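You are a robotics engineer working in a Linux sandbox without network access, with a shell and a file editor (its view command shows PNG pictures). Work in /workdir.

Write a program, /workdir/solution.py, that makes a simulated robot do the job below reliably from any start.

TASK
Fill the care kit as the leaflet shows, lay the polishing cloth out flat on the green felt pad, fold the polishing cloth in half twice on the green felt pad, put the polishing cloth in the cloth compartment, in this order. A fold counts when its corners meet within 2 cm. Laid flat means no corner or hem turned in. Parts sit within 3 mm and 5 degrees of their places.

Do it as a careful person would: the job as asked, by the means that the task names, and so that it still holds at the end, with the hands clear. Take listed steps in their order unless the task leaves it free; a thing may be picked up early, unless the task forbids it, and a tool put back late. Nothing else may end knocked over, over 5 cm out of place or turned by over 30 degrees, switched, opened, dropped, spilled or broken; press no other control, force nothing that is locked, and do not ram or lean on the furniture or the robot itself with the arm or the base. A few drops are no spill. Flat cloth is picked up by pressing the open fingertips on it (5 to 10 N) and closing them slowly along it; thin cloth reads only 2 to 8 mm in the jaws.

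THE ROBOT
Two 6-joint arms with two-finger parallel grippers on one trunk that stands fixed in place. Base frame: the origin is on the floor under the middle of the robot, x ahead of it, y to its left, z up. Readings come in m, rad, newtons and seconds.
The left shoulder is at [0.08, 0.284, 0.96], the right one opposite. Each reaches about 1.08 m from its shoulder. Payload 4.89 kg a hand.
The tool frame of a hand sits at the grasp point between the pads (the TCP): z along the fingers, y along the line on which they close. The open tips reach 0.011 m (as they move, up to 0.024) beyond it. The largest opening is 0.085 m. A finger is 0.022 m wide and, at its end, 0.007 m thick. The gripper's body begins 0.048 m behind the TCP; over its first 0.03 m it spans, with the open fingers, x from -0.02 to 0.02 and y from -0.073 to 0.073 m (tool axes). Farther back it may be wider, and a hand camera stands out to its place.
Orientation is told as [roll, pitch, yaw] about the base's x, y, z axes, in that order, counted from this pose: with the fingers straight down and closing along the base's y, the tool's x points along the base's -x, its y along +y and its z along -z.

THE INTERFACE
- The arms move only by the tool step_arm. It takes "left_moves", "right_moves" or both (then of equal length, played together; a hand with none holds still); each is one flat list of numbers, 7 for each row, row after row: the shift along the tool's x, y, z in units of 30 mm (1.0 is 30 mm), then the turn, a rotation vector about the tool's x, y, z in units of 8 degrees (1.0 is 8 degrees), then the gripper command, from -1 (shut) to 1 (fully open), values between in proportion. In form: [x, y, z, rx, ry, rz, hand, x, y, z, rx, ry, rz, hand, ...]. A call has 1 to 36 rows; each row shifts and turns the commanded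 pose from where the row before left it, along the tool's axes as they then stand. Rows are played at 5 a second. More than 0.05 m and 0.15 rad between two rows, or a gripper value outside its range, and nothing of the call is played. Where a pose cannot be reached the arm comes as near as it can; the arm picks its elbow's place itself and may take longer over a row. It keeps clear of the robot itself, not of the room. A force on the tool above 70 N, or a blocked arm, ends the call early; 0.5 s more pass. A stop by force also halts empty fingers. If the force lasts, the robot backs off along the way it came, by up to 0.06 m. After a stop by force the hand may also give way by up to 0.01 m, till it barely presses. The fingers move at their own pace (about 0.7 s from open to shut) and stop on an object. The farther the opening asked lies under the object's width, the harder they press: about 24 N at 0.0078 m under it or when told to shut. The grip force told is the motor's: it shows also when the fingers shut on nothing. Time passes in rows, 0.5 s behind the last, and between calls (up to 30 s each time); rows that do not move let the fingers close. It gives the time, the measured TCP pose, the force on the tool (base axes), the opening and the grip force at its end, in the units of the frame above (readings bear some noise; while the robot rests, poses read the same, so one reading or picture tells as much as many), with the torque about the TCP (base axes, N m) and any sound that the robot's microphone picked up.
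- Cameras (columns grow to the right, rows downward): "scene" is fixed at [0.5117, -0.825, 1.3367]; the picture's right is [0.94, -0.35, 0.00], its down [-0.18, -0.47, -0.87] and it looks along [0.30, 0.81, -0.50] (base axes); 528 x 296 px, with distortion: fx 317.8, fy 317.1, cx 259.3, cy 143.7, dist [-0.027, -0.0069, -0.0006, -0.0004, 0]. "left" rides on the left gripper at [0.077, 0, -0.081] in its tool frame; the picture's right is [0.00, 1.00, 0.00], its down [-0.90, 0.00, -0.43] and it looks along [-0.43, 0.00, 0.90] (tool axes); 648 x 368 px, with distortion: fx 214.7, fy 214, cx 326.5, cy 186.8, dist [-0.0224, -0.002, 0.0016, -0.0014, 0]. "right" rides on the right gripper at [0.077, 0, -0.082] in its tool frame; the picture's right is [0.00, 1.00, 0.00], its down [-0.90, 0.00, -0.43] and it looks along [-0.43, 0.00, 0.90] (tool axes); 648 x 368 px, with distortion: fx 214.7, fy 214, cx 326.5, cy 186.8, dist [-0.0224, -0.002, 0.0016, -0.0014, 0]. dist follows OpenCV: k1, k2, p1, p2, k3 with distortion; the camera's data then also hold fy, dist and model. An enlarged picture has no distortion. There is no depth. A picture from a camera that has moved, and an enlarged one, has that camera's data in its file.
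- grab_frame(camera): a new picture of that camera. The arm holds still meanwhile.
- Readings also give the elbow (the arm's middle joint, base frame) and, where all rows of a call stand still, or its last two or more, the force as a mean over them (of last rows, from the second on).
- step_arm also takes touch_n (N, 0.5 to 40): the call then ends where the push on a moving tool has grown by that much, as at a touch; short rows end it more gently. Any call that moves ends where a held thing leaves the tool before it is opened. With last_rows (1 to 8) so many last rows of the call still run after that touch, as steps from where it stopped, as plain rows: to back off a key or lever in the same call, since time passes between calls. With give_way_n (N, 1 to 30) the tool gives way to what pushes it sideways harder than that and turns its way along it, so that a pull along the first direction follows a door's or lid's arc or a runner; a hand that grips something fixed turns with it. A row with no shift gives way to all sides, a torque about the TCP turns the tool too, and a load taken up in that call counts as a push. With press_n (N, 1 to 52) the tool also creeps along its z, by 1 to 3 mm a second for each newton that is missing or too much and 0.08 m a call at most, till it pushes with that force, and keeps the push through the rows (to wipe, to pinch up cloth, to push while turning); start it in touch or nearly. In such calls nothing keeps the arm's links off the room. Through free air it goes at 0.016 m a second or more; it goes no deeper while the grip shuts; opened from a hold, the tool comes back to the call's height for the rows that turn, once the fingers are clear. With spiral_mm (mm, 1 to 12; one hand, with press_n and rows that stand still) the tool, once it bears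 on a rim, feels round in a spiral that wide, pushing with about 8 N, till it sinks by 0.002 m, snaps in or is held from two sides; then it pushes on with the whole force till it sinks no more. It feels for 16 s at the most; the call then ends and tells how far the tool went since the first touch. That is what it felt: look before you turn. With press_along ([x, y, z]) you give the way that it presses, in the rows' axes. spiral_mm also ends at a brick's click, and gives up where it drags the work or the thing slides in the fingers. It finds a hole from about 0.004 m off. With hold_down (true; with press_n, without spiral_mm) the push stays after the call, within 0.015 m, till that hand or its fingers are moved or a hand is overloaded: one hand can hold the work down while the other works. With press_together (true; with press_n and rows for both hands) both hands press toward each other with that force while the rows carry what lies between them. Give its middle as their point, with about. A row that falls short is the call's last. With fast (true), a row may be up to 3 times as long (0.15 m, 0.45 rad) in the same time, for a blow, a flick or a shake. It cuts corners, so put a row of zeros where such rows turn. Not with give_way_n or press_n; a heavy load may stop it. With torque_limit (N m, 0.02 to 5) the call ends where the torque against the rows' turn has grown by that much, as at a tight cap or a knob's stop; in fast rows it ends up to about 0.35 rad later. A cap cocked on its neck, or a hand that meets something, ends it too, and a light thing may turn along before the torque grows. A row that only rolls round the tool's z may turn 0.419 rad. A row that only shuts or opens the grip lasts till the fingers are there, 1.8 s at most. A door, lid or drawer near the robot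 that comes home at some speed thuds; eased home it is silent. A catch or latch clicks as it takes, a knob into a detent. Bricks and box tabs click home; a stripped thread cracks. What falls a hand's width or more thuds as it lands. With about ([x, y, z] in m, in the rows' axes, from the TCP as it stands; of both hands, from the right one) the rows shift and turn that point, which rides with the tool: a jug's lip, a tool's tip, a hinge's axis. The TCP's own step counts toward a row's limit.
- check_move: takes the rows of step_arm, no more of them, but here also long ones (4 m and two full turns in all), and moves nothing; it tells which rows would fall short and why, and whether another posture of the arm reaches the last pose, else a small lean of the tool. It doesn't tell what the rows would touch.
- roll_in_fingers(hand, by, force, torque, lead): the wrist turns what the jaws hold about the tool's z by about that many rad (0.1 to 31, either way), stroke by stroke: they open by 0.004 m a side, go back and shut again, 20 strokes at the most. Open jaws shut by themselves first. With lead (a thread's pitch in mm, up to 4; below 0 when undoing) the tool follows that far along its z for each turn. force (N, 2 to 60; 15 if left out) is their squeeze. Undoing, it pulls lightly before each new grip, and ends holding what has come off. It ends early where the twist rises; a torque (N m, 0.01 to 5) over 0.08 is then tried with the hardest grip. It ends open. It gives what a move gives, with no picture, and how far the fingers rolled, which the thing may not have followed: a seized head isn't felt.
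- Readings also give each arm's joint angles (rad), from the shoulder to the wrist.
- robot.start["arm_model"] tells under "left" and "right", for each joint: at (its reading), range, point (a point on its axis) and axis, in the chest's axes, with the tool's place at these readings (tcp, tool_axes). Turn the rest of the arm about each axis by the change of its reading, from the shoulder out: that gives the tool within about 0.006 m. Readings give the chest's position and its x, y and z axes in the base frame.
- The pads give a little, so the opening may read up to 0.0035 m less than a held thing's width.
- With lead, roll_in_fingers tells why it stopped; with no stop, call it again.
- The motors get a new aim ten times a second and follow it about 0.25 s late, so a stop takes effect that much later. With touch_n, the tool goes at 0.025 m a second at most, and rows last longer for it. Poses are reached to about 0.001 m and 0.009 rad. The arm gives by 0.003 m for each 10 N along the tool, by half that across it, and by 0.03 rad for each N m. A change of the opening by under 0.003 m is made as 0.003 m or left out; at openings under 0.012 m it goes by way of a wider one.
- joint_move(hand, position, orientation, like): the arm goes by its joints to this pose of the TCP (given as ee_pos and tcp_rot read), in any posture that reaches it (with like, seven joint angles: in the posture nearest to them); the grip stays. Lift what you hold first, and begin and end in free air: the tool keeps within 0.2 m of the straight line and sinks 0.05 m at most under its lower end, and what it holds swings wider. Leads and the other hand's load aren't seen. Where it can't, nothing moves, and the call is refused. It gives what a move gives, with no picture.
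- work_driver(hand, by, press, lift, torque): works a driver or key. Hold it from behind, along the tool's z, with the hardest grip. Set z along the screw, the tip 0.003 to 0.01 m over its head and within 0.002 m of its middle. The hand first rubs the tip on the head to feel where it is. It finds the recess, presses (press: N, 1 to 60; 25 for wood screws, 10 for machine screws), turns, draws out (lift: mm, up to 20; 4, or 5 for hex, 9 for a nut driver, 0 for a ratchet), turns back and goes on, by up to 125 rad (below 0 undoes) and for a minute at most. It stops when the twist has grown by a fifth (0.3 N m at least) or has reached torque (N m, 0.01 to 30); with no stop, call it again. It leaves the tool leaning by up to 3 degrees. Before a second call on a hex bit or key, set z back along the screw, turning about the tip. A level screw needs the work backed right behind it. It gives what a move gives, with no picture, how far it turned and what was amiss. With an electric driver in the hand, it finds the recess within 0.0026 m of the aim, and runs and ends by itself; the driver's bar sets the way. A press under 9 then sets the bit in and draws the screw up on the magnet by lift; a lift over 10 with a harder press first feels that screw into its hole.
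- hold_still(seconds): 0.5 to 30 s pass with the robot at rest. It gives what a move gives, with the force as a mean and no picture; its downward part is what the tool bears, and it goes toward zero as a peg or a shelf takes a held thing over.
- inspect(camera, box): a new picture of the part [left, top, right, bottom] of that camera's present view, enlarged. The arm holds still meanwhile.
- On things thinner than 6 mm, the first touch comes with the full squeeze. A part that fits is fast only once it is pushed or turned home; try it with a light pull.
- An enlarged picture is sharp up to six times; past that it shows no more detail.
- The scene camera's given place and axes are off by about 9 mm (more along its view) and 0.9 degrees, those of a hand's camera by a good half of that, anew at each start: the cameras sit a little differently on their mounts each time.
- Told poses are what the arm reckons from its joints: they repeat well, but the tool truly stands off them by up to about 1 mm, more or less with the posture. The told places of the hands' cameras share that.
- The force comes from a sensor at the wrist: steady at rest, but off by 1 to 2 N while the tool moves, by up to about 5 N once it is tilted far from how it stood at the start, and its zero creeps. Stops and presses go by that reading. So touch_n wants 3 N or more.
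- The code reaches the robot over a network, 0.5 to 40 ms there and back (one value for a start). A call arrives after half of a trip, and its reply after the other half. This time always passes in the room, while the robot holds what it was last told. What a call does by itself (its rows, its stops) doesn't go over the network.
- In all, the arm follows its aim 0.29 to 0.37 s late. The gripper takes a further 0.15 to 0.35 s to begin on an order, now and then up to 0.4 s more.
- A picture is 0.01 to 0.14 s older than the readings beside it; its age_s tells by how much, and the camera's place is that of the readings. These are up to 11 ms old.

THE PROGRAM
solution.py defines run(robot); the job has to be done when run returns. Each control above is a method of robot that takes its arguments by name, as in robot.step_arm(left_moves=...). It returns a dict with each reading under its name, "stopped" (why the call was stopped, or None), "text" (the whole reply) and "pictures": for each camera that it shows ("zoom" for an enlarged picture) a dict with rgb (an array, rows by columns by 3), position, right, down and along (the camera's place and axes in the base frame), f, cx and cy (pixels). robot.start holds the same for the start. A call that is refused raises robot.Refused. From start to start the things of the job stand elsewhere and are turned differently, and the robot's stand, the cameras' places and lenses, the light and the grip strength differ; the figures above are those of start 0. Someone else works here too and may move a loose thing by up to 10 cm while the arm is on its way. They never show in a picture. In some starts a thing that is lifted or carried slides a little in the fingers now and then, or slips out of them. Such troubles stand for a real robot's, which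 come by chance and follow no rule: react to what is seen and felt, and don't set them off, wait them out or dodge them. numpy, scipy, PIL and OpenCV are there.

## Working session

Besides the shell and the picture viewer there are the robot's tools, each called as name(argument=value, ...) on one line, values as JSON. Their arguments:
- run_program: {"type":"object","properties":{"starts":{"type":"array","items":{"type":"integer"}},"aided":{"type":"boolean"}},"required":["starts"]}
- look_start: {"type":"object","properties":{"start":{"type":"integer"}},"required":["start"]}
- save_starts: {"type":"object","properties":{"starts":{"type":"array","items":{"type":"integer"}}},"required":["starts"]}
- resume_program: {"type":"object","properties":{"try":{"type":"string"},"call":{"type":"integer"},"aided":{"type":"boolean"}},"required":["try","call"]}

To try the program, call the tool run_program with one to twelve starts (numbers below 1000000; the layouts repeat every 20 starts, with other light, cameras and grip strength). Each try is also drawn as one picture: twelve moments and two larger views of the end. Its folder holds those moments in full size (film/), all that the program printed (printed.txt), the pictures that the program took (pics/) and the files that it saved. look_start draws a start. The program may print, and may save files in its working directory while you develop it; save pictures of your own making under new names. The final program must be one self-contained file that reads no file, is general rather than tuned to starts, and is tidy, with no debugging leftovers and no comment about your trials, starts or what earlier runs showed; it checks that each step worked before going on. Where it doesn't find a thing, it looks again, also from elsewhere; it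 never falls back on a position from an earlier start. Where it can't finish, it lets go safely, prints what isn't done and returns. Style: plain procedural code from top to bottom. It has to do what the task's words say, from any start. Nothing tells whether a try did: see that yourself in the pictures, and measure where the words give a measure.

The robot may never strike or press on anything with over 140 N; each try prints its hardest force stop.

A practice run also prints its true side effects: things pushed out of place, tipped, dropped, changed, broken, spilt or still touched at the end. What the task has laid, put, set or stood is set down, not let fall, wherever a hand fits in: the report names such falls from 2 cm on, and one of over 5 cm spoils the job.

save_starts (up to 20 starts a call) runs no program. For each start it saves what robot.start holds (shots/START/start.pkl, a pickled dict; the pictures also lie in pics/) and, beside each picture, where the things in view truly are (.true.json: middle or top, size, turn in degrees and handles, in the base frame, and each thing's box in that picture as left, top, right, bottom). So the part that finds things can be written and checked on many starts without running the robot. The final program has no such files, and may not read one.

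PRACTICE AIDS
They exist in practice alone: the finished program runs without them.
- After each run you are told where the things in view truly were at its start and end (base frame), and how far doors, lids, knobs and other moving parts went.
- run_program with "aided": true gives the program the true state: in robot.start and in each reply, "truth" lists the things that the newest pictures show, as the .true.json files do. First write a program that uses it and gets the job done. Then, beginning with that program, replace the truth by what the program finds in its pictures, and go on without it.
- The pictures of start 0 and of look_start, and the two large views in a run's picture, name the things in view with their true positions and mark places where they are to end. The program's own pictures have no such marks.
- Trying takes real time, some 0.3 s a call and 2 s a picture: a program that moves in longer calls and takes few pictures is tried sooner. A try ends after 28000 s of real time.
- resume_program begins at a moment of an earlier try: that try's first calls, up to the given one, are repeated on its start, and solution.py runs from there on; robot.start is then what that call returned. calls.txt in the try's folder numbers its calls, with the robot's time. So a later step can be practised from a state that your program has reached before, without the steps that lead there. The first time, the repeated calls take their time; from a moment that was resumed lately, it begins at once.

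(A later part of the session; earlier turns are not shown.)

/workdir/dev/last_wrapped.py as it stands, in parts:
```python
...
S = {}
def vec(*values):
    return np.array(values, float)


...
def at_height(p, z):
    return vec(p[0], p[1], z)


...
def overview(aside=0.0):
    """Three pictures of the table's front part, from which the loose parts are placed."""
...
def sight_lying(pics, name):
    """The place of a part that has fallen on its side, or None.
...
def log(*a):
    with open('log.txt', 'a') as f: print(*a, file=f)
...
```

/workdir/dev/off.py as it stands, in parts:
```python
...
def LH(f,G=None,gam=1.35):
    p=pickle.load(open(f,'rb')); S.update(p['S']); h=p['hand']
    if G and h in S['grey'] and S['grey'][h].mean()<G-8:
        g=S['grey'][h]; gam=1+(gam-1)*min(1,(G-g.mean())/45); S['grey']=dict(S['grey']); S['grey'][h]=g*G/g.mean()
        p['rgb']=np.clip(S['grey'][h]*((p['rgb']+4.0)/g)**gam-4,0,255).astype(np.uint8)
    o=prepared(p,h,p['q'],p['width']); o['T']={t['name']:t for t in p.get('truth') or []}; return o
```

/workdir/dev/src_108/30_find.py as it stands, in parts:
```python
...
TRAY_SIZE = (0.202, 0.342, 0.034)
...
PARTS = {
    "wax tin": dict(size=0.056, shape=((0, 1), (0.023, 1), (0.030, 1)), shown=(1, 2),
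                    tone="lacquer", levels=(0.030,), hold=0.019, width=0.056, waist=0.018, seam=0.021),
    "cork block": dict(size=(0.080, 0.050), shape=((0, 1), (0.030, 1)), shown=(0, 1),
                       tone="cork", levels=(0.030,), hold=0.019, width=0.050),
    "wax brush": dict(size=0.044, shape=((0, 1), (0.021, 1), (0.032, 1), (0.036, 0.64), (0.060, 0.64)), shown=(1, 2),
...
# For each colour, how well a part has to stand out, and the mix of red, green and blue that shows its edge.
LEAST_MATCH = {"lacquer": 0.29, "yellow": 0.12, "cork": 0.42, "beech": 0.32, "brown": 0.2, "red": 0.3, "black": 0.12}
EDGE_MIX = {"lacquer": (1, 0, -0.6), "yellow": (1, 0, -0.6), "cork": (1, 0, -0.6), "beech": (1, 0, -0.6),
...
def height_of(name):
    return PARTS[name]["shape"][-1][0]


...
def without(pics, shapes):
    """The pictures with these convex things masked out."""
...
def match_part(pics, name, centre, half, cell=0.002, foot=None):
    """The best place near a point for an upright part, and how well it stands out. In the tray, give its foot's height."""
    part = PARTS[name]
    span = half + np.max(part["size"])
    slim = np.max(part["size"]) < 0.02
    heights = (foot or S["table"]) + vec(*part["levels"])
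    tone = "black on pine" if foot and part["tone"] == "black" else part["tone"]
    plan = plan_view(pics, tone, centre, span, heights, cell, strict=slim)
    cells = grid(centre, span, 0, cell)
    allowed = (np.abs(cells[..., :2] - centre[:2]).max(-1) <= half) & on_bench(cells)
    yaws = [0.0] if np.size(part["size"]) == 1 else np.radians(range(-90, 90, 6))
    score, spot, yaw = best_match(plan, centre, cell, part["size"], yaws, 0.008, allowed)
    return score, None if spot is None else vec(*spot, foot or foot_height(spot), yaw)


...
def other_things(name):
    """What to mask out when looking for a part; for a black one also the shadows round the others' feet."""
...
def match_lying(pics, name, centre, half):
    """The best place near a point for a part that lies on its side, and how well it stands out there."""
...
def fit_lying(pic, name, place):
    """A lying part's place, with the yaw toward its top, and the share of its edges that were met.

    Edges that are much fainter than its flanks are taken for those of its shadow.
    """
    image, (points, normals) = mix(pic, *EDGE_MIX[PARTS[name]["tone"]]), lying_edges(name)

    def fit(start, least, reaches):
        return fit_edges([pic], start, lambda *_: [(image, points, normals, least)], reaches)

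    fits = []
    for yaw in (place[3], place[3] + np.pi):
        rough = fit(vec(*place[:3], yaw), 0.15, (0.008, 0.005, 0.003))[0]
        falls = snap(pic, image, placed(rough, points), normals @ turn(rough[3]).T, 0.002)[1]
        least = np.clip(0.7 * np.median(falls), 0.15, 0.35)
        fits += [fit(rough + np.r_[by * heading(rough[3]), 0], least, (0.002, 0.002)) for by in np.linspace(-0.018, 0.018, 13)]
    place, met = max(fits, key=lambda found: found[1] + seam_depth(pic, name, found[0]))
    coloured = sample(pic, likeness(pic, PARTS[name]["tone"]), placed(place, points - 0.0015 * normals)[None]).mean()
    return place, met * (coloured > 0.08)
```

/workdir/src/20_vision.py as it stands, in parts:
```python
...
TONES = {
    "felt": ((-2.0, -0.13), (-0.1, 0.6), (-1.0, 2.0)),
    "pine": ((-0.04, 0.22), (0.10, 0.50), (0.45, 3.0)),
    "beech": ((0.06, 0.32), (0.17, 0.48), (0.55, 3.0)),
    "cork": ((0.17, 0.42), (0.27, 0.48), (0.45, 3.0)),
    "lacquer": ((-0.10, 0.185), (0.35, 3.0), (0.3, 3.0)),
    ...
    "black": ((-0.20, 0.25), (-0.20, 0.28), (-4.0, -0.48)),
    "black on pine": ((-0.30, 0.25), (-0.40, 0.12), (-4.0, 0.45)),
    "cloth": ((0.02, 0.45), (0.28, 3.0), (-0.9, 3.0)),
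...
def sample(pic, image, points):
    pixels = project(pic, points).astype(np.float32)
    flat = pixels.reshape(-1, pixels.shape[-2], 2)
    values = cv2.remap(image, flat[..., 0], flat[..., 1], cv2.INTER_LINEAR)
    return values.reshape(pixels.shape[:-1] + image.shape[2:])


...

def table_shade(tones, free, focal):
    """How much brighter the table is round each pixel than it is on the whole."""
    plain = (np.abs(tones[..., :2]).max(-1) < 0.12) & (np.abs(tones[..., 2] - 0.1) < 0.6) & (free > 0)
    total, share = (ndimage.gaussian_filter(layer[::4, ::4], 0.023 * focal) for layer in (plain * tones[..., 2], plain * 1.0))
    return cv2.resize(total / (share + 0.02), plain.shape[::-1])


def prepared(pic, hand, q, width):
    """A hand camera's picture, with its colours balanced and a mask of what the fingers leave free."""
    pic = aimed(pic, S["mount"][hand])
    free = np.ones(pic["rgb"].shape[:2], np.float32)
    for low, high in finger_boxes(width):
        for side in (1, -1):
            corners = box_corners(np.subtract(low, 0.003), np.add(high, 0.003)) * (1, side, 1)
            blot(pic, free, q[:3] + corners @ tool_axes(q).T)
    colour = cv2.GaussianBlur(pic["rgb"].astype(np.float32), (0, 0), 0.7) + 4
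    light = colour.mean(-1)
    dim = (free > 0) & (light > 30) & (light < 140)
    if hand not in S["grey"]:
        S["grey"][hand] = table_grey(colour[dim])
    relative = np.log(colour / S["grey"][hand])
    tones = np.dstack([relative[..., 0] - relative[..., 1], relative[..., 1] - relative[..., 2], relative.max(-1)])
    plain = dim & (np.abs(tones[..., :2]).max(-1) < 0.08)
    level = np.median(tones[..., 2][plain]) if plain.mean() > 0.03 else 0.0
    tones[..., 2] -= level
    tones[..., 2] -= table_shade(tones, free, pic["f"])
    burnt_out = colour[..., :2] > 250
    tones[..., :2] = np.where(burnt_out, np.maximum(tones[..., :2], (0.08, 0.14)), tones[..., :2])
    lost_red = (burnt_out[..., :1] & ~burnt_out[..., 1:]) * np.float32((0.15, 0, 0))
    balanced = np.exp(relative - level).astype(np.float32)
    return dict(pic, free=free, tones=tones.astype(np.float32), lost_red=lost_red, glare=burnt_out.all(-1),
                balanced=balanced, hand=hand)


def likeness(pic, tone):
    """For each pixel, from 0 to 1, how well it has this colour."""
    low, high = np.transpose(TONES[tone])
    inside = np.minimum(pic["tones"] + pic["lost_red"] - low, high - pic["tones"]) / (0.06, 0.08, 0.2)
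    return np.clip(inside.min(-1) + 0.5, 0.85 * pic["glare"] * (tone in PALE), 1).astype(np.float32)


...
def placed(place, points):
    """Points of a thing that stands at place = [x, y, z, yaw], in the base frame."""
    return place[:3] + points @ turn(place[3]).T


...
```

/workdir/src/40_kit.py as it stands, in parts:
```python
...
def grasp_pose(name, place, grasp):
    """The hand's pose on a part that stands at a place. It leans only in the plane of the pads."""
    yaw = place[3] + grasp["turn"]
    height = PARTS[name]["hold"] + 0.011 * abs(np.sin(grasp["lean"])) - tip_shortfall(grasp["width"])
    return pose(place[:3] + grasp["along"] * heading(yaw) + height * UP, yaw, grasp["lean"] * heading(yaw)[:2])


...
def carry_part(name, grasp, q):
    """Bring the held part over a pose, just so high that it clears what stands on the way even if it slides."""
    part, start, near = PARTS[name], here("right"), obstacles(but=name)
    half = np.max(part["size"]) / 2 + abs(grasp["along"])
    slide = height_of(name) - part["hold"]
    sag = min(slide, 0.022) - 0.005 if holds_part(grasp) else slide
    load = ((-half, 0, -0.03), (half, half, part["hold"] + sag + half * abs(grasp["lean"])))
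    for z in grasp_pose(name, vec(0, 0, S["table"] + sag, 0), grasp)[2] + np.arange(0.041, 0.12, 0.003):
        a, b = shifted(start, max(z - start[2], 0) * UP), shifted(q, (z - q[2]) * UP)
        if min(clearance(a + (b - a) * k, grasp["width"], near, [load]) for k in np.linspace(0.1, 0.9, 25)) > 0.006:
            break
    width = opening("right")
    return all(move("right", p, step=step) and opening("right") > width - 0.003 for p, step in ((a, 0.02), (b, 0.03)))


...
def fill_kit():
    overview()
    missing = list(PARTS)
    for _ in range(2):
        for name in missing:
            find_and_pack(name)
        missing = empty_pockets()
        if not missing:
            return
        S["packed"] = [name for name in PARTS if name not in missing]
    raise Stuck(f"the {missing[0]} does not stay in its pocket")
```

```bash
cd /workdir && python3 - <<'E'
p='src/20_vision.py'; s=open(p).read()
a=s.index('def table_shade'); b=s.index('def prepared')
s=s[:a]+s[b:]
s=s.replace('''    tones[..., 2] -= table_shade(tones, free, pic["f"])
''','')
s=s.replace('''def likeness(pic, tone):
    """For each pixel, from 0 to 1, how well it has this colour."""
    low, high = np.transpose(TONES[tone])
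    inside = np.minimum(pic["tones"] + pic["lost_red"] - low, high - pic["tones"]) / (0.06, 0.08, 0.2)
''','''def table_shade(pic):
    """How much brighter the table is round each pixel than it is on the whole."""
    hues, light = pic["tones"][::4, ::4, :2], pic["tones"][::4, ::4, 2]
    plain = (np.abs(hues).max(-1) < 0.12) * (np.abs(light - 0.1) < 0.6) * pic["free"][::4, ::4]
    total, share = (ndimage.gaussian_filter(layer, 0.023 * pic["f"]) for layer in (plain * light, plain))
    return cv2.resize(total / (share + 0.02), pic["free"].shape[::-1])


def likeness(pic, tone):
    """For each pixel, from 0 to 1, how well it has this colour."""
    low, high = np.transpose(TONES[tone])
    tones = pic["tones"] - table_shade(pic)[..., None] * (0, 0, 1) if tone == "black" else pic["tones"]
    inside = np.minimum(tones + pic["lost_red"] - low, high - tones) / (0.06, 0.08, 0.2)
''')
open(p,'w').write(s)
p='src/30_find.py'; s=open(p).read()
s=s.replace('"red": 0.3, "black": 0.12}','"red": 0.24, "black": 0.15}')
s=s.replace('''    coloured = sample(pic, likeness(pic, PARTS[name]["tone"]), placed(place, points - 0.0015 * normals)[None]).mean()
    return place, met * (coloured > 0.08)
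''','''    coloured = sample(pic, likeness(pic, PARTS[name]["tone"]), placed(place, points - 0.0015 * normals)[None]).mean()
    return place, met * (coloured > 0.08 or PARTS[name]["tone"] == "black")
''')
open(p,'w').write(s)
E
python3 dev/ov.py '095 103 108' | tail -1; python3 dev/kb.py '103 108' | grep -i "black\|red"; cat > /tmp/c.py <<'E'
exec(open('dev/off.py').read())
name='black wax stick'
for f in sorted(glob.glob('runs/108_start311/*sight_lying.pkl'))[:12]:
    p=LH(f); pic=without([p],other_things(name))[0]; c=at_height(p['eye'],0.74)
    place,met=fit_lying(pic,name,match_lying([pic],name,c,0.08)[1]); print(f[-22:],place,round(met,2))
E
python3 /tmp/c.py
```

```text
black wax stick 36 score [0.21  0.245 0.365] other [0.07 0.17] margin 0.13 BAD 2 [('103_316', 21, 0.25, 0.05), ('108_324', 11, 0.26, 0.07)]
pick red wax stick 23 met [1. 1. 1.] err [1.1  1.68 2.1 ] BAD 0 []
pick black wax stick 23 met [0.71  0.784 0.89 ] err [1.1 1.8 2.1] BAD 0 []
in red wax stick 21 BAD 0 []
in black wax stick 21 BAD 0 []
11/028_sight_lying.pkl [ 0.7017 -0.271   0.7405  1.1678] 0.78
11/029_sight_lying.pkl [ 0.7018 -0.2714  0.7405  1.1682] 0.52
11/030_sight_lying.pkl [ 0.9686 -0.3778  0.7405  1.7612] 0.11
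11/037_sight_lying.pkl [ 0.7015 -0.2715  0.7405  1.1663] 0.71
11/038_sight_lying.pkl [ 0.7018 -0.2713  0.7405  1.1686] 0.53
11/039_sight_lying.pkl [ 0.9232 -0.3691  0.7405  3.128 ] 0.11
11/046_sight_lying.pkl [ 0.7015 -0.2711  0.7405  1.1655] 0.76
11/047_sight_lying.pkl [ 0.7021 -0.2715  0.7405  1.2158] 0.48
11/048_sight_lying.pkl [ 0.6246  0.2785  0.7435 -0.0331] 0.24
11/055_sight_lying.pkl [ 0.8621 -0.2132  0.7405  0.    ] 0.0
11/056_sight_lying.pkl [ 1.0077 -0.1609  0.7405  1.4661] 0.0
11/057_sight_lying.pkl [ 0.7014 -0.2714  0.7405  1.1637] 0.67
```

```bash
cd /workdir && python3 - <<'E'
p='src/30_find.py'; s=open(p).read()
s=s.replace('''    coloured = sample(pic, likeness(pic, PARTS[name]["tone"]), placed(place, points - 0.0015 * normals)[None]).mean()
    return place, met * (coloured > 0.08 or PARTS[name]["tone"] == "black")
''','''    tone = PARTS[name]["tone"].replace("black", "shiny black")
    coloured = sample(pic, likeness(pic, tone), placed(place, points - 0.0015 * normals)[None]).mean()
    return place, met * (coloured > 0.08)
''')
s=s.replace('''    tone = "black on pine" if foot and part["tone"] == "black" else part["tone"]
''','''    tone = part["tone"].replace("black", "shiny black") if foot else part["tone"]
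''')
open(p,'w').write(s)
p='src/20_vision.py'; s=open(p).read()
s=s.replace('"black on pine"','"shiny black"'); open(p,'w').write(s)
p='src/40_kit.py'; s=open(p).read()
s=s.replace('''    for z in grasp_pose(name, vec(0, 0, S["table"] + sag, 0), grasp)[2] + np.arange(0.041, 0.12, 0.003):
''','''    unseen = [height_of(other) for other in PARTS if other not in (name, *S["packed"], *S["loose"])]
    lowest = grasp_pose(name, vec(0, 0, S["table"] + sag, 0), grasp)[2]
    for z in lowest + np.arange(max([TRAY_SIZE[2], *unseen]) + 0.007, 0.12, 0.003):
''')
s=s.replace('''    overview()
    missing = list(PARTS)
''','''    for aside in (0, 0.06, -0.06):
        overview(aside)
        if len(S["loose"]) == len(PARTS):
            break
    missing = list(PARTS)
''')
open(p,'w').write(s)
E
sed -i 's/print(f\[-22:\],place,round(met,2))/print(f[-22:],place,round(met,2),round(apart(place,p["eye"]),3))/' /tmp/c.py; python3 /tmp/c.py | head -5; python3 dev/mp.py 3 520 '108_start339/03[3-9]*' '108_start339/04*'
```

```text
11/028_sight_lying.pkl [ 0.7017 -0.271   0.7405  1.1678] 0.78 0.012
11/029_sight_lying.pkl [ 0.7018 -0.2714  0.7405  1.1682] 0.52 0.016
11/030_sight_lying.pkl [ 0.9686 -0.3778  0.7405  1.7612] 0.11 0.077
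11/037_sight_lying.pkl [ 0.7015 -0.2715  0.7405  1.1663] 0.71 0.013
11/038_sight_lying.pkl [ 0.7018 -0.2713  0.7405  1.1686] 0.53 0.016
```

View /workdir/v/a.png

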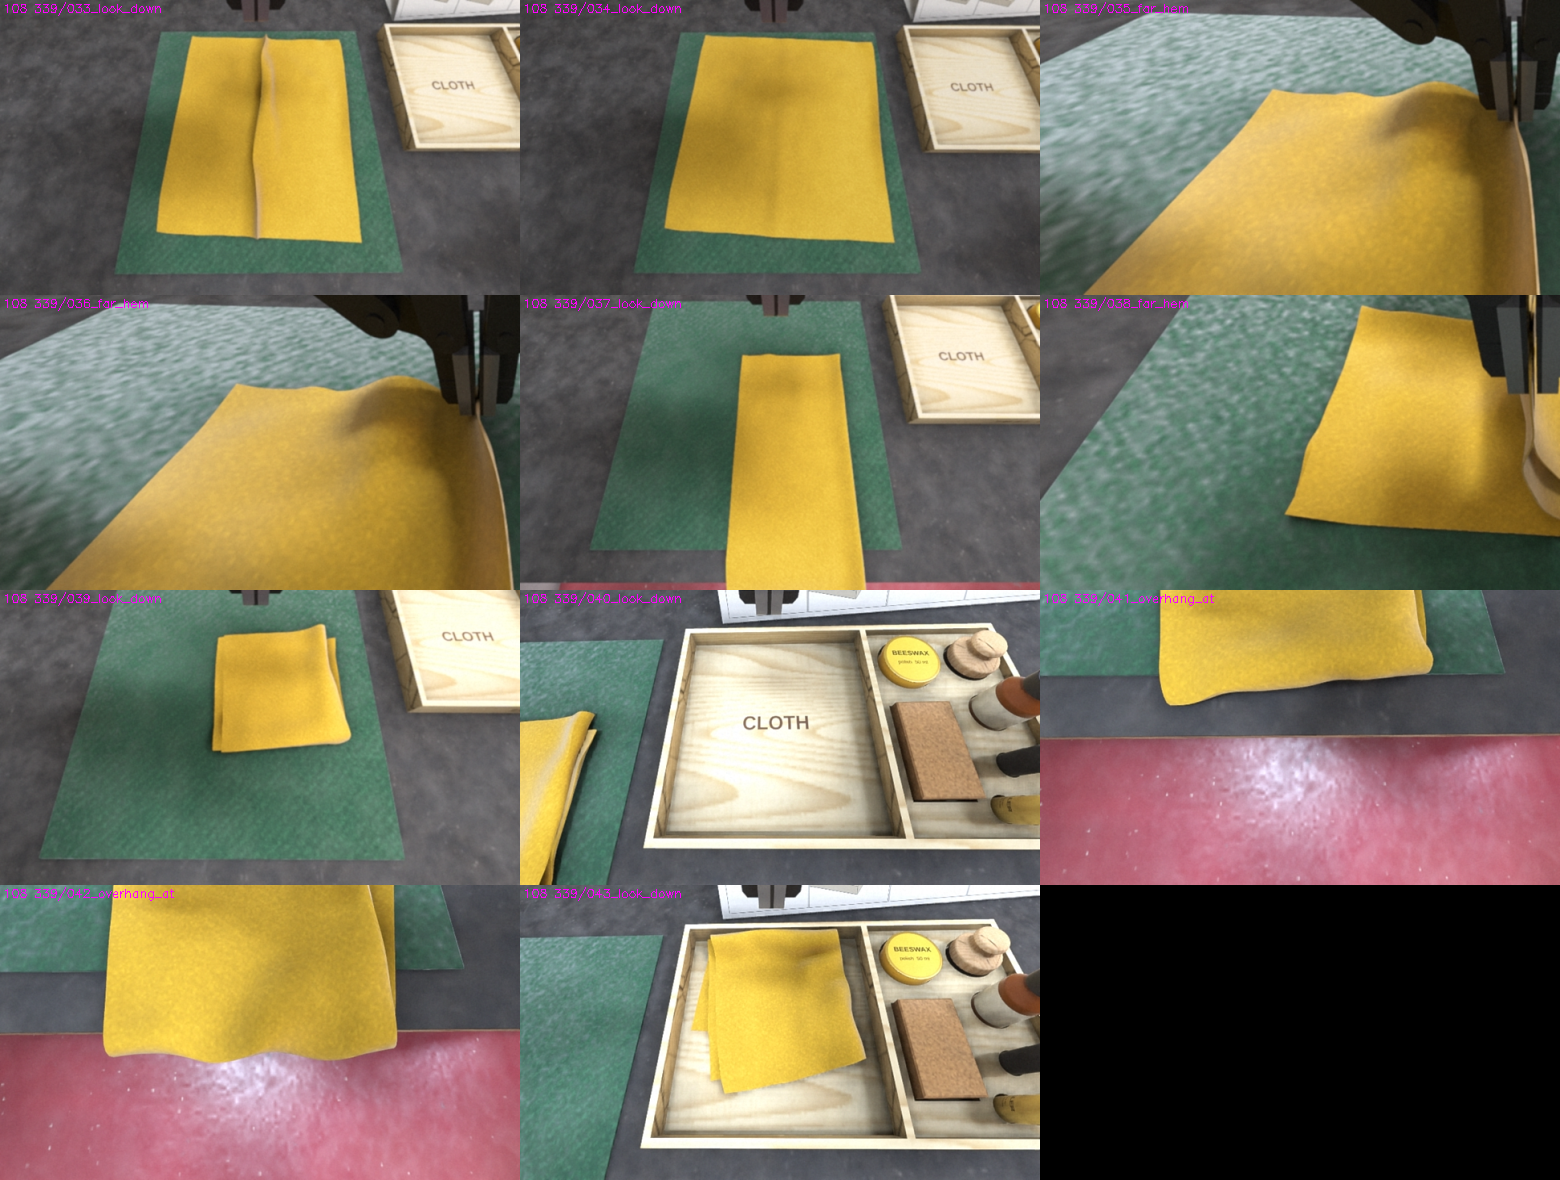

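```bash
cd /workdir && sed -n 296,332p runs/108_start339/log.txt | cut -c1-170
```

```text
#210 PIC 039_look_down left
   cloth ([[0.909, 0.178, 0.744], [0.91, 0.166, 0.744], [0.914, 0.176, 0.746], [0.911, 0.184, 0.745]], 0.763, 0.26) [6, 6, 9, 11, 12, 18]
   corners [[0.908, 0.184], [0.768, 0.179], [0.782, 0.03], [0.929, 0.045]] blunt 0.018 area 0.257
STATE packet 210
   = packet True [0.156, 0.159] 0.897 (0.763, [[-1, 12, 0], [-3, 8, -1], [3, 8, 2], 'max', 18])
#211 t=415.7 stow_cloth/park l q=[0.6435, 0.5253, 0.9904, 0.003, -0.003, -0.003] F=[-0.1, -0.4, 0.1] w=0.0  
#212 t=418.1 view_tray/look_down r q=[0.9217, -0.1459, 0.9291, 0.002, 0.113, 0.0351] F=[0.1, -0.3, 0.3] w=0.0  
#213 PIC 040_look_down right
   tray True [0.9119, -0.218, 0.7389, -0.005] [('care kit tray', [0.912, -0.218, 0.757], -90.0)]
#214 t=420.9 slide_to_edge/draw_to_edge r q=[0.7752, 0.1013, 0.7717, 0.07, -0.0013, 0.0049] F=[-0.3, -0.3, 0.2] w=0.0402  
#215 t=424.0 slide_to_edge/draw_to_edge r q=[0.7877, 0.102, 0.7465, 0.071, -0.0038, -0.0023] F=[-2.0, -0.4, 4.8] w=0.0402  
#216 t=425.2 slide_to_edge/draw_to_edge r q=[0.7875, 0.102, 0.7464, 0.071, -0.0038, -0.0023] F=[-1.5, -0.5, 4.9] w=0.0402  
#217 t=430.5 slide_to_edge/draw_to_edge r q=[0.6504, 0.1004, 0.7414, 0.0, 0.009, 0.003] F=[0.2, -0.6, 0.5] w=0.0402  
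#218 t=432.0 slide_to_edge/draw_to_edge r q=[0.6369, 0.1016, 0.7389, 0.0, 0.0, 0.002] F=[-0.1, -0.6, 0.1] w=0.0402  
#219 t=433.3 slide_to_edge/draw_to_edge r q=[0.636, 0.1006, 0.7795, 0.0, 0.0, 0.002] F=[-0.1, -0.7, -0.3] w=0.0402  
#220 t=434.4 take_packet/overhang_at r q=[0.7084, 0.1011, 0.808, 0.0, -0.003, -0.007] F=[-0.1, -0.2, 0.2] w=0.0402  
#221 PIC 041_overhang_at right
   cloth ([[0.811, 0.171, 0.745], [0.812, 0.16, 0.744], [0.783, 0.192, 0.744], [0.808, 0.178, 0.744]], 0.766, 0.27) [8, 11, 18, 29, 35, 43]
   = slid -0.02 [[-1, 11, 1], [25, -14, 0], [-16, 20, 0], 'max', 43]
#223 t=436.1 take_packet/draw_to_edge r q=[0.6751, 0.1017, 0.7671, -0.0, -0.002, 0.001] F=[0.1, -0.3, 0.6] w=0.0402  
#224 t=438.6 take_packet/draw_to_edge r q=[0.6747, 0.1007, 0.7445, -0.0, -0.002, 0.001] F=[0.3, -0.2, 2.6] w=0.0402  
#225 t=439.8 take_packet/draw_to_edge r q=[0.6748, 0.1008, 0.7443, -0.0, 0.0, 0.001] F=[0.3, -0.9, 4.5] w=0.0402  
#226 t=441.5 take_packet/draw_to_edge r q=[0.65, 0.1005, 0.7421, -0.0, 0.0, 0.001] F=[1.3, -0.4, 2.5] w=0.0402  
#227 t=443.0 take_packet/draw_to_edge r q=[0.6366, 0.1013, 0.741, 0.0, 0.002, 0.001] F=[1.0, -0.8, 5.0] w=0.0402  
#228 t=444.3 take_packet/draw_to_edge r q=[0.6354, 0.1011, 0.778, -0.0, -0.002, 0.002] F=[0.8, -0.4, 0.2] w=0.0402  
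#229 t=445.4 take_packet/overhang_at r q=[0.7085, 0.1008, 0.8085, -0.0, -0.004, 0.002] F=[0.1, -0.4, 0.2] w=0.0402  
#230 PIC 042_overhang_at right
   cloth ([[0.787, 0.159, 0.745], [0.789, 0.149, 0.744], [0.748, 0.189, 0.744], [0.783, 0.167, 0.744]], 0.771, 0.28) [9, 10, 19, 41, 49, 57]
   = slid 0.016 [[-2, 10, 1], [35, -22, 0], [-22, 24, 0], 'max', 57]
#232 t=450.9 take_packet/grasp_crease r q=[0.6442, 0.1007, 0.7392, -1.5683, 1.202, -0.0021] F=[0.4, -2.4, -1.4] w=0.048  
#233 t=453.3 grasp_crease/work_jaws r q=[0.6353, 0.1014, 0.7436, -1.569, 1.21, 0.0022] F=[1.2, -1.9, 1.4] w=0.0023  
#234 t=454.8 take_packet/grasp_crease r q=[0.6191, 0.1004, 0.7408, -1.569, 1.194, 0.0021] F=[0.2, -1.8, -1.3] w=0.0023  
#235 t=456.7 grasp_crease/work_jaws r q=[0.6286, 0.1011, 0.7389, -1.576, 1.2, -0.0062] F=[0.5, -1.7, -1.9] w=0.0484  
#236 t=457.6 take_packet/grasp_crease r q=[0.6431, 0.1012, 0.7398, -1.5673, 1.201, 0.0029] F=[0.0, -1.5, -1.8] w=0.0484  
#237 t=460.0 grasp_crease/work_jaws r q=[0.6352, 0.1015, 0.7435, -1.5767, 1.208, -0.0058] F=[1.8, -2.1, 2.1] w=0.0027  
   = crease True 0.0027
#238 t=465.7 stow_cloth/lay_in_compartment r q=[0.7788, -0.1471, 0.9222, -1.57, 0.487, 0.0004] F=[0.1, -0.2, -0.8] w=0.0023  
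```

```bash
cd /workdir
cat src/*.py > solution.py && python3 -m py_compile solution.py && wc -l solution.py
```

```text
1871 solution.py
```

run_program(starts=[340,341])

```text
start 340: the program ran to its end; ended at 384 s after 194 calls; force stops 0; side effects: none; picture: runs/109_start340/film.png
truly, at the start (base frame, m): cork block middle [0.742, -0.123, 0.755], turned 178.0 degrees; wax tin middle [0.687, -0.008, 0.756], turned -85.0 degrees; wax brush middle [0.757, -0.22, 0.77], turned -63.0 degrees; oil bottle middle [0.757, -0.307, 0.786], turned -105.0 degrees; yellow wax stick middle [0.7, -0.277, 0.771], turned -88.0 degrees; red wax stick middle [0.686, -0.15, 0.771], turned 168.0 degrees; black wax stick middle [0.776, -0.425, 0.771], turned 149.0 degrees; polishing cloth middle [0.948, 0.533, 0.757], its own corners [[0.846, 0.575, 0.741], [0.845, 0.498, 0.75], [1.034, 0.529, 0.741], [0.968, 0.628, 0.742]], 30% lying open; green felt pad top [0.845, 0.215, 0.743], turned -90.0 degrees; cloth compartment top [0.912, -0.1, 0.746], turned -90.0 degrees; care kit tray middle [0.912, -0.17, 0.757], turned -90.0 degrees
truly, at the end (base frame, m): cork block middle [0.883, -0.237, 0.761], turned -90.0 degrees; wax tin middle [0.97, -0.239, 0.762], turned -85.0 degrees; wax brush middle [0.971, -0.304, 0.776], turned -63.0 degrees; oil bottle middle [0.915, -0.303, 0.792], turned -104.0 degrees; yellow wax stick middle [0.835, -0.281, 0.777], turned -88.0 degrees; red wax stick middle [0.835, -0.319, 0.777], turned 168.0 degrees; black wax stick middle [0.868, -0.3, 0.777], turned 148.0 degrees; polishing cloth middle [0.915, -0.098, 0.749], its own corners [[0.842, -0.029, 0.748], [0.844, -0.028, 0.753], [0.851, -0.028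, 0.747], [0.843, -0.033, 0.747]], 26% lying open; green felt pad top [0.845, 0.215, 0.743], turned -90.0 degrees; cloth compartment top [0.913, -0.098, 0.746], turned -90.0 degrees; care kit tray middle [0.912, -0.168, 0.757], turned -90.0 degrees
The job is done.

start 341: the program ran to its end; ended at 448 s after 232 calls; force stops 0; side effects: none; picture: runs/109_start341/film.png
truly, at the start (base frame, m): cork block middle [0.743, -0.076, 0.755], turned -88.0 degrees; wax tin middle [0.747, -0.001, 0.756], turned 93.0 degrees; wax brush middle [0.668, -0.162, 0.77], turned -174.0 degrees; oil bottle middle [0.734, -0.317, 0.786], turned 154.0 degrees; yellow wax stick middle [0.839, -0.391, 0.771], turned 150.0 degrees; red wax stick middle [0.675, -0.275, 0.771], turned -86.0 degrees; black wax stick middle [0.673, -0.094, 0.771], turned -63.0 degrees; polishing cloth middle [0.89, 0.503, 0.758], its own corners [[0.814, 0.563, 0.756], [0.79, 0.495, 0.749], [0.984, 0.458, 0.741], [0.955, 0.592, 0.741]], 27% lying open; green felt pad top [0.845, 0.215, 0.743], turned -90.0 degrees; cloth compartment top [0.912, -0.1, 0.746], turned -90.0 degrees; care kit tray middle [0.912, -0.17, 0.757], turned -90.0 degrees
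truly, at the end (base frame, m): cork block middle [0.882, -0.237, 0.761], turned -90.0 degrees; wax tin middle [0.97, -0.24, 0.762], turned 77.0 degrees; wax brush middle [0.971, -0.305, 0.776], turned 166.0 degrees; oil bottle middle [0.915, -0.304, 0.792], turned 153.0 degrees; yellow wax stick middle [0.835, -0.282, 0.777], turned 150.0 degrees; red wax stick middle [0.836, -0.32, 0.777], turned -80.0 degrees; black wax stick middle [0.869, -0.302, 0.777], turned -62.0 degrees; polishing cloth middle [0.918, -0.103, 0.749], its own corners [[0.826, -0.044, 0.747], [0.839, -0.037, 0.751], [0.855, -0.048, 0.747], [0.829, -0.071, 0.747]], 28% lying open; green felt pad top [0.845, 0.215, 0.743], turned -90.0 degrees; cloth compartment top [0.912, -0.1, 0.746], turned -90.0 degrees; care kit tray middle [0.912, -0.17, 0.757], turned -90.0 degrees
The job is done.
```

```bash
cd /workdir && ls runs/109_start341/pics | grep png | tr '\n' ' '; cat > dev/pp.py <<'E'
import cv2,numpy as np,sys,glob
# usage: pp.py cols width run lastN [skip]  (the program's own last pictures, turned upright)
cols=int(sys.argv[1]); W=int(sys.argv[2]); ims=[]
fs=sorted(f for f in glob.glob('runs/'+sys.argv[3]+'*/pics/*.png'))
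n=int(sys.argv[4]); k=int(sys.argv[5]) if len(sys.argv)>5 else 0
for f in fs[len(fs)-n-k:len(fs)-k]:
    im=cv2.imread(f)[::-1,::-1]; im=cv2.resize(im,(W,int(W*368/648)),interpolation=cv2.INTER_AREA); cv2.putText(im,f.split('/')[-1][:-4],(3,12),0,0.4,(255,0,255)); ims.append(im)
while len(ims)%cols: ims.append(ims[0]*0)
cv2.imwrite('v/a.png',np.vstack([np.hstack(ims[i:i+cols]) for i in range(0,len(ims),cols)]))
E
python3 dev/pp.py 3 520 109_start341 12
```

```text
000_left.png 000_right.png 000_scene.png 002_left.png 008_right.png 011_left.png 012_right.png 014_left.png 015_right.png 018_left.png 019_right.png 023_right.png 025_right.png 028_right.png 031_zoom.png 044_right.png 046_right.png 048_right.png 051_right.png 054_zoom.png 056_zoom.png 059_zoom.png 066_zoom.png 074_zoom.png 082_zoom.png 098_zoom.png 105_zoom.png 112_zoom.png 120_zoom.png 127_zoom.png 134_zoom.png 141_zoom.png 148_zoom.png 155_zoom.png 162_zoom.png 169_zoom.png 172_left.png 174_zoom.png 184_right.png 195_zoom.png 208_zoom.png 218_zoom.png 220_zoom.png 222_zoom.png 228_zoom.png 232_zoom.png 242_zoom.png 246_zoom.png 254_zoom.png 263_zoom.png 272_zoom.png 
```

View /workdir/v/a.png

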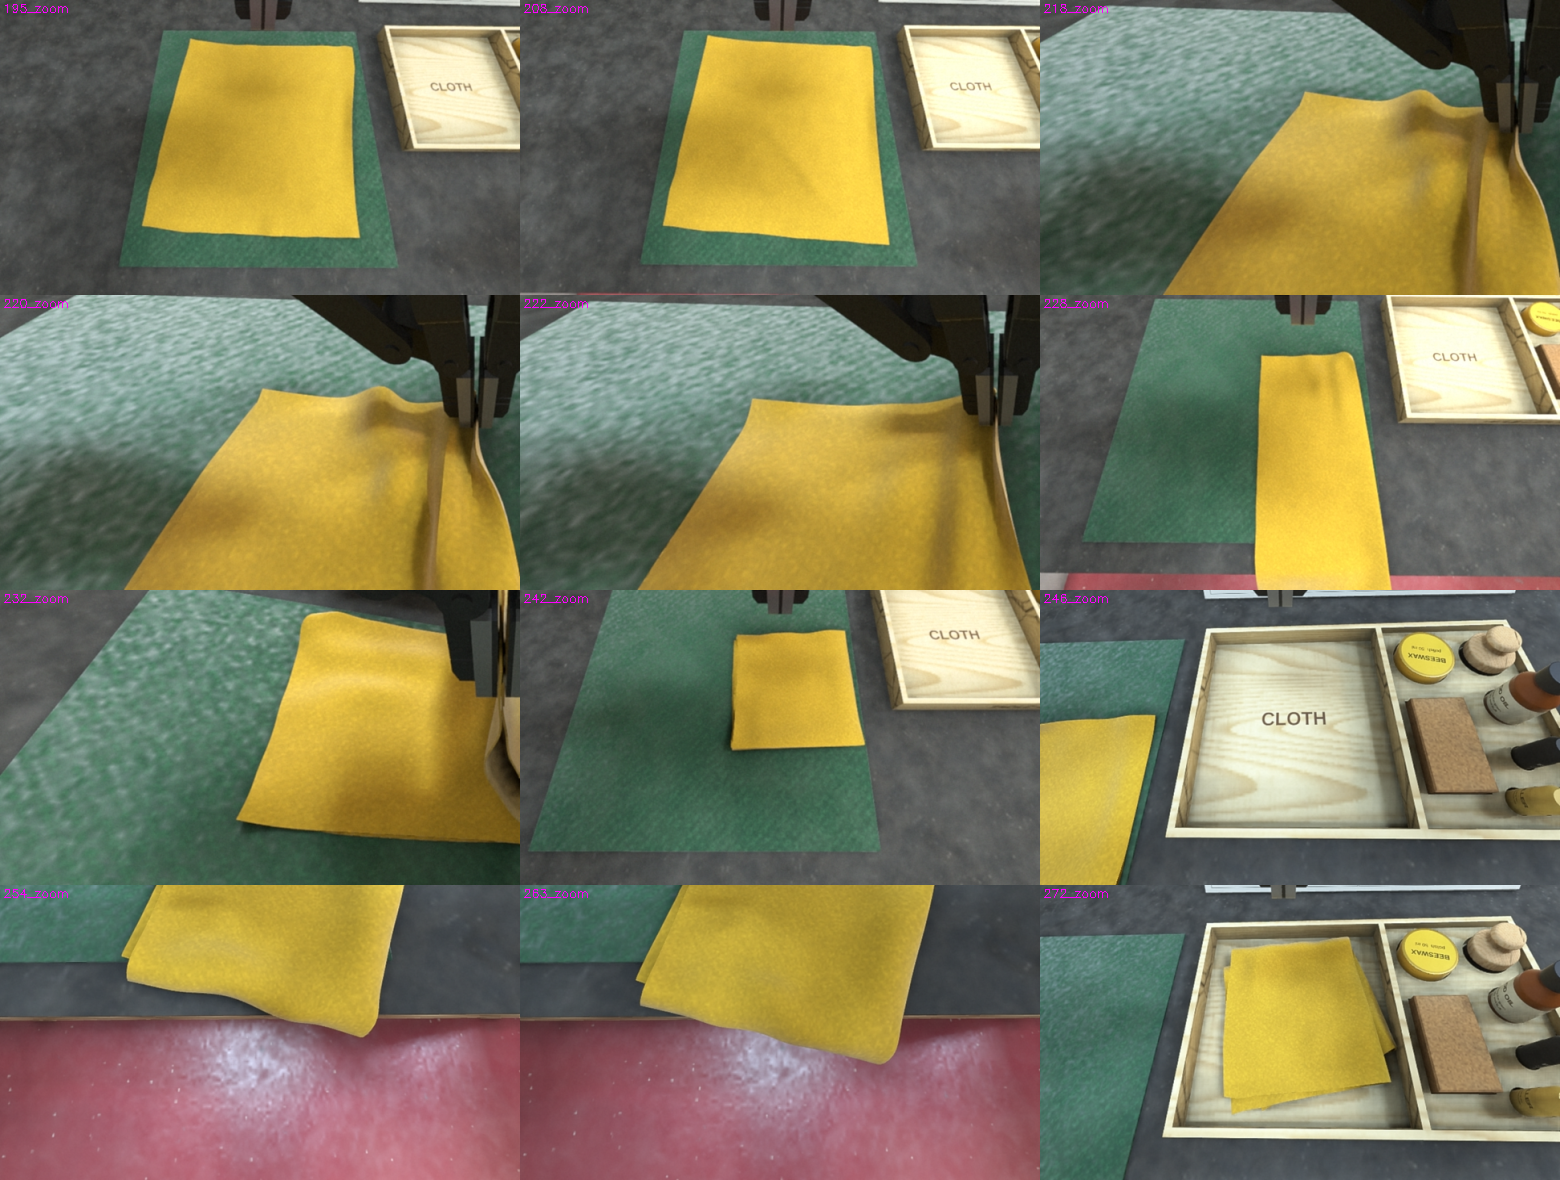

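```bash
cd /workdir && cat > dev/tab.py <<'E'
import sys,glob,re
for g in sys.argv[1:]:
  for d in sorted(glob.glob(f'runs/{g}_start*')):
    try: L=[l.strip() for l in open(d+'/log.txt') if l.startswith('   =')]
    except Exception: continue
    out=[]
    for l in L:
        k=l.split()[1]; m=re.search(r"\[\[.*'max', \d+\]",l); t=m.group(0).replace(' ','').replace(",'max',",' ').strip('[]').replace('],[','|') if m else ''
        if k=='packet': out.append('P '+re.search(r'\] (0\.\d+)',l).group(1)+' '+re.search(r'\((0\.\d+)',l).group(1)[2:]+' '+t)
        if k=='slid': out.append('S '+l.split()[2]+' '+t)
        if k=='crease': out.append('w'+l.split()[3][3:])
        if k=='end': out.append('E '+t)
    if out: print(d[5:].replace('_start',':'),*out)
E
python3 dev/tab.py 095 103 108
```

```text
095:120 P 0.979 754 -3,7,0|6,-2,-1|-2,-2,2] 8 S 0.014 -3,6,0|8,-5,-1|-2,0,2] 10 w029 E -1,7,-5|-9,-5,0|8,4,-4] 17
095:128 P 0.972 755 0,1,1|2,-2,0|-2,0,2] 4 S 0.01 0,1,1|4,-5,0|-1,2,2] 6 w05 E -4,0,-4|-7,-7,0|6,4,-3] 13
095:134 P 0.977 755 -1,4,0|3,-1,-1|-1,-2,2] 5 S 0.011 -1,4,0|6,-5,-1|-2,0,2] 8 w04 E -4,3,-2|-9,-7,0|6,2,-2] 14
095:135 P 0.97 756 1,3,1|2,3,0|0,-3,2] 7 S 0.012 1,3,1|6,-3,-1|-2,0,2] 7 w032 E -3,3,-2|-9,-3,0|6,3,-2] 12
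095:136 P 0.946 764 -1,4,0|4,-4,-4|0,3,5] 10 S 0.01 -1,4,0|8,-5,-4|-2,2,5] 12 w031 E -2,4,-5|-10,-7,0|7,2,-4] 15
095:142 P 0.936 764 16,5,0|-5,25,-1|6,-16,2] 31 S 0.002 16,-5,1|29,14,0|-14,-18,2] 43 S 0.014 13,-5,2|31,9,1|-16,-16,2] 42 w028 E 5,15,-3|-35,2,0|25,-26,-2] 52
095:143 P 0.967 755 0,4,0|3,3,-2|-2,-2,2] 7 S 0.011 1,5,0|6,-1,-2|-2,1,2] 7 w029 E -4,3,-4|-10,-3,0|7,3,-2] 14
095:144 P 0.972 755 -1,5,0|2,-2,0|-2,-2,2] 5 S 0.015 -2,4,0|4,-2,-1|-3,-1,2] 7 w03 E -3,2,-4|-11,-7,0|8,2,-3] 16
095:145 P 0.973 755 -1,3,0|2,0,-2|-2,0,3] 6 S 0.012 0,3,0|3,-1,-3|-4,1,2] 7 w032 E -3,3,-5|-10,-7,0|8,5,-2] 17
103:121 P 0.952 767 -2,8,1|8,-2,0|-8,-1,2] 14 S 0.015 0,9,1|6,-2,0|-3,0,2] 9 w033 E -3,9,-3|-10,-3,0|6,3,-2] 14
103:130 P 0.957 757 -1,14,0|3,8,-1|-1,-1,4] 14 S 0.012 -2,13,0|6,3,-1|-2,1,4] 13 w035 E -2,9,-1|-8,1,0|6,1,-2] 12
103:300 P 0.928 765 -4,14,0|5,-5,-1|0,2,4] 15 S 0.016 -4,14,0|11,-6,-2|-2,2,4] 16 w031 E 0,13,-3|-10,-6,0|7,2,-2] 17
103:303 P 0.962 756 0,7,0|2,4,-2|-2,0,2] 7 S 0.013 0,6,0|6,-2,-2|-3,3,2] 10 w029 E -2,5,-4|-9,-4,0|8,2,-2] 14
103:305 P 0.976 757 2,3,1|3,2,-1|-4,0,2] 8 S 0.011 2,4,1|4,0,-1|-3,1,2] 6 w036 E -3,3,-5|-8,-4,0|4,2,-2] 10
103:307 P 0.96 759 2,4,1|2,9,-2|4,0,2] 9 S 0.013 2,4,1|5,5,-1|-2,0,2] 7 w027 E -5,3,-2|-8,0,1|6,2,-2] 13
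103:309 P 0.958 755 -2,5,0|7,-1,-1|-2,0,4] 8 S 0.014 -3,5,0|7,-4,0|-2,2,3] 10 w032 E -1,5,-4|-9,-4,0|7,2,-2] 14
103:312 P 0.953 759 -3,14,0|7,0,-1|-6,4,2] 16 S 0.012 -2,13,1|6,-1,-1|-5,4,2] 15 w036 E -2,6,-3|-10,-3,0|7,2,-2] 13
103:314 P 0.957 757 -2,8,0|2,1,-1|-8,4,2] 13 S 0.013 -2,9,0|2,-1,-1|-5,4,2] 12 w029 E -1,6,-2|-8,-5,0|8,2,-2] 13
103:316 P 0.954 755 -2,4,1|5,-3,0|0,-2,4] 7 S 0.01 -1,3,0|5,-4,0|-1,0,4] 6 w032 E -4,2,-5|-9,-7,0|6,0,-4] 12
108:321 P 0.962 755 0,3,0|1,3,-1|0,0,4] 5 S 0.006 0,3,0|7,-3,0|-2,3,3] 9 S 0.017 0,2,0|8,-3,0|-3,4,3] 10 w033 E -2,3,-4|-9,-5,0|8,3,-2] 15
108:322 P 0.94 765 -4,16,0|6,2,-2|-1,6,2] 16 S 0.016 -5,16,0|10,-1,-1|-4,6,2] 18 w032 E 0,11,-4|-9,-2,0|6,2,-2] 15
108:324 P 0.964 755 -3,4,1|3,1,-1|0,0,2] 5 S 0.011 -2,4,1|7,-3,-1|-2,2,2] 9 w043 E -2,2,-4|-8,-4,0|6,3,-2] 12
108:326 P 0.968 756 -1,4,2|2,-2,0|-4,-1,3] 7 S 0.012 -1,5,1|2,-3,-1|0,0,3] 6 w029 E -3,3,-4|-10,-8,0|6,2,-2] 13
108:328 P 0.94 758 4,-1,1|-3,1,-2|2,-4,2] 9 S 0.01 4,-1,1|16,-9,0|-7,1,2] 18 w028 E -7,0,-5|-12,-5,0|6,-2,-2] 15
108:330 P 0.957 758 0,5,1|1,6,0|2,-4,2] 9 S 0.009 1,5,1|6,1,0|0,-1,2] 6 w032 E -3,6,-1|-7,-1,0|6,2,-2] 11
108:333 P 0.967 755 -1,3,1|2,7,-1|0,0,2] 7 S 0.013 0,4,1|8,0,-1|-2,3,2] 8 w029 E -3,3,-2|-10,-2,0|6,2,-2] 12
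108:335 P 0.968 756 0,4,0|1,1,-1|-4,0,2] 6 S 0.013 0,4,0|3,-2,0|-2,2,2] 7 w029 E -3,4,-3|-10,-7,0|6,2,-2] 14
108:337 P 0.959 755 1,4,1|2,1,-1|0,2,2] 6 S 0.013 1,4,1|6,-2,-1|-4,2,2] 8 w027 E -2,4,-3|-11,-5,0|8,4,-2] 16
108:338 P 0.927 761 3,8,1|-1,3,-2|6,-2,2] 10 S 0.009 2,8,1|7,-2,-1|-2,-2,2] 9 w033 E -2,10,-6|-7,-2,0|4,2,-3] 12
108:339 P 0.897 763 -1,12,0|-3,8,-1|3,8,2] 18 S -0.02 -1,11,1|25,-14,0|-16,20,0] 43 S 0.016 -2,10,1|35,-22,0|-22,24,0] 57 w027 E 10,14,-2|-42,-26,0|30,19,-2] 68
```

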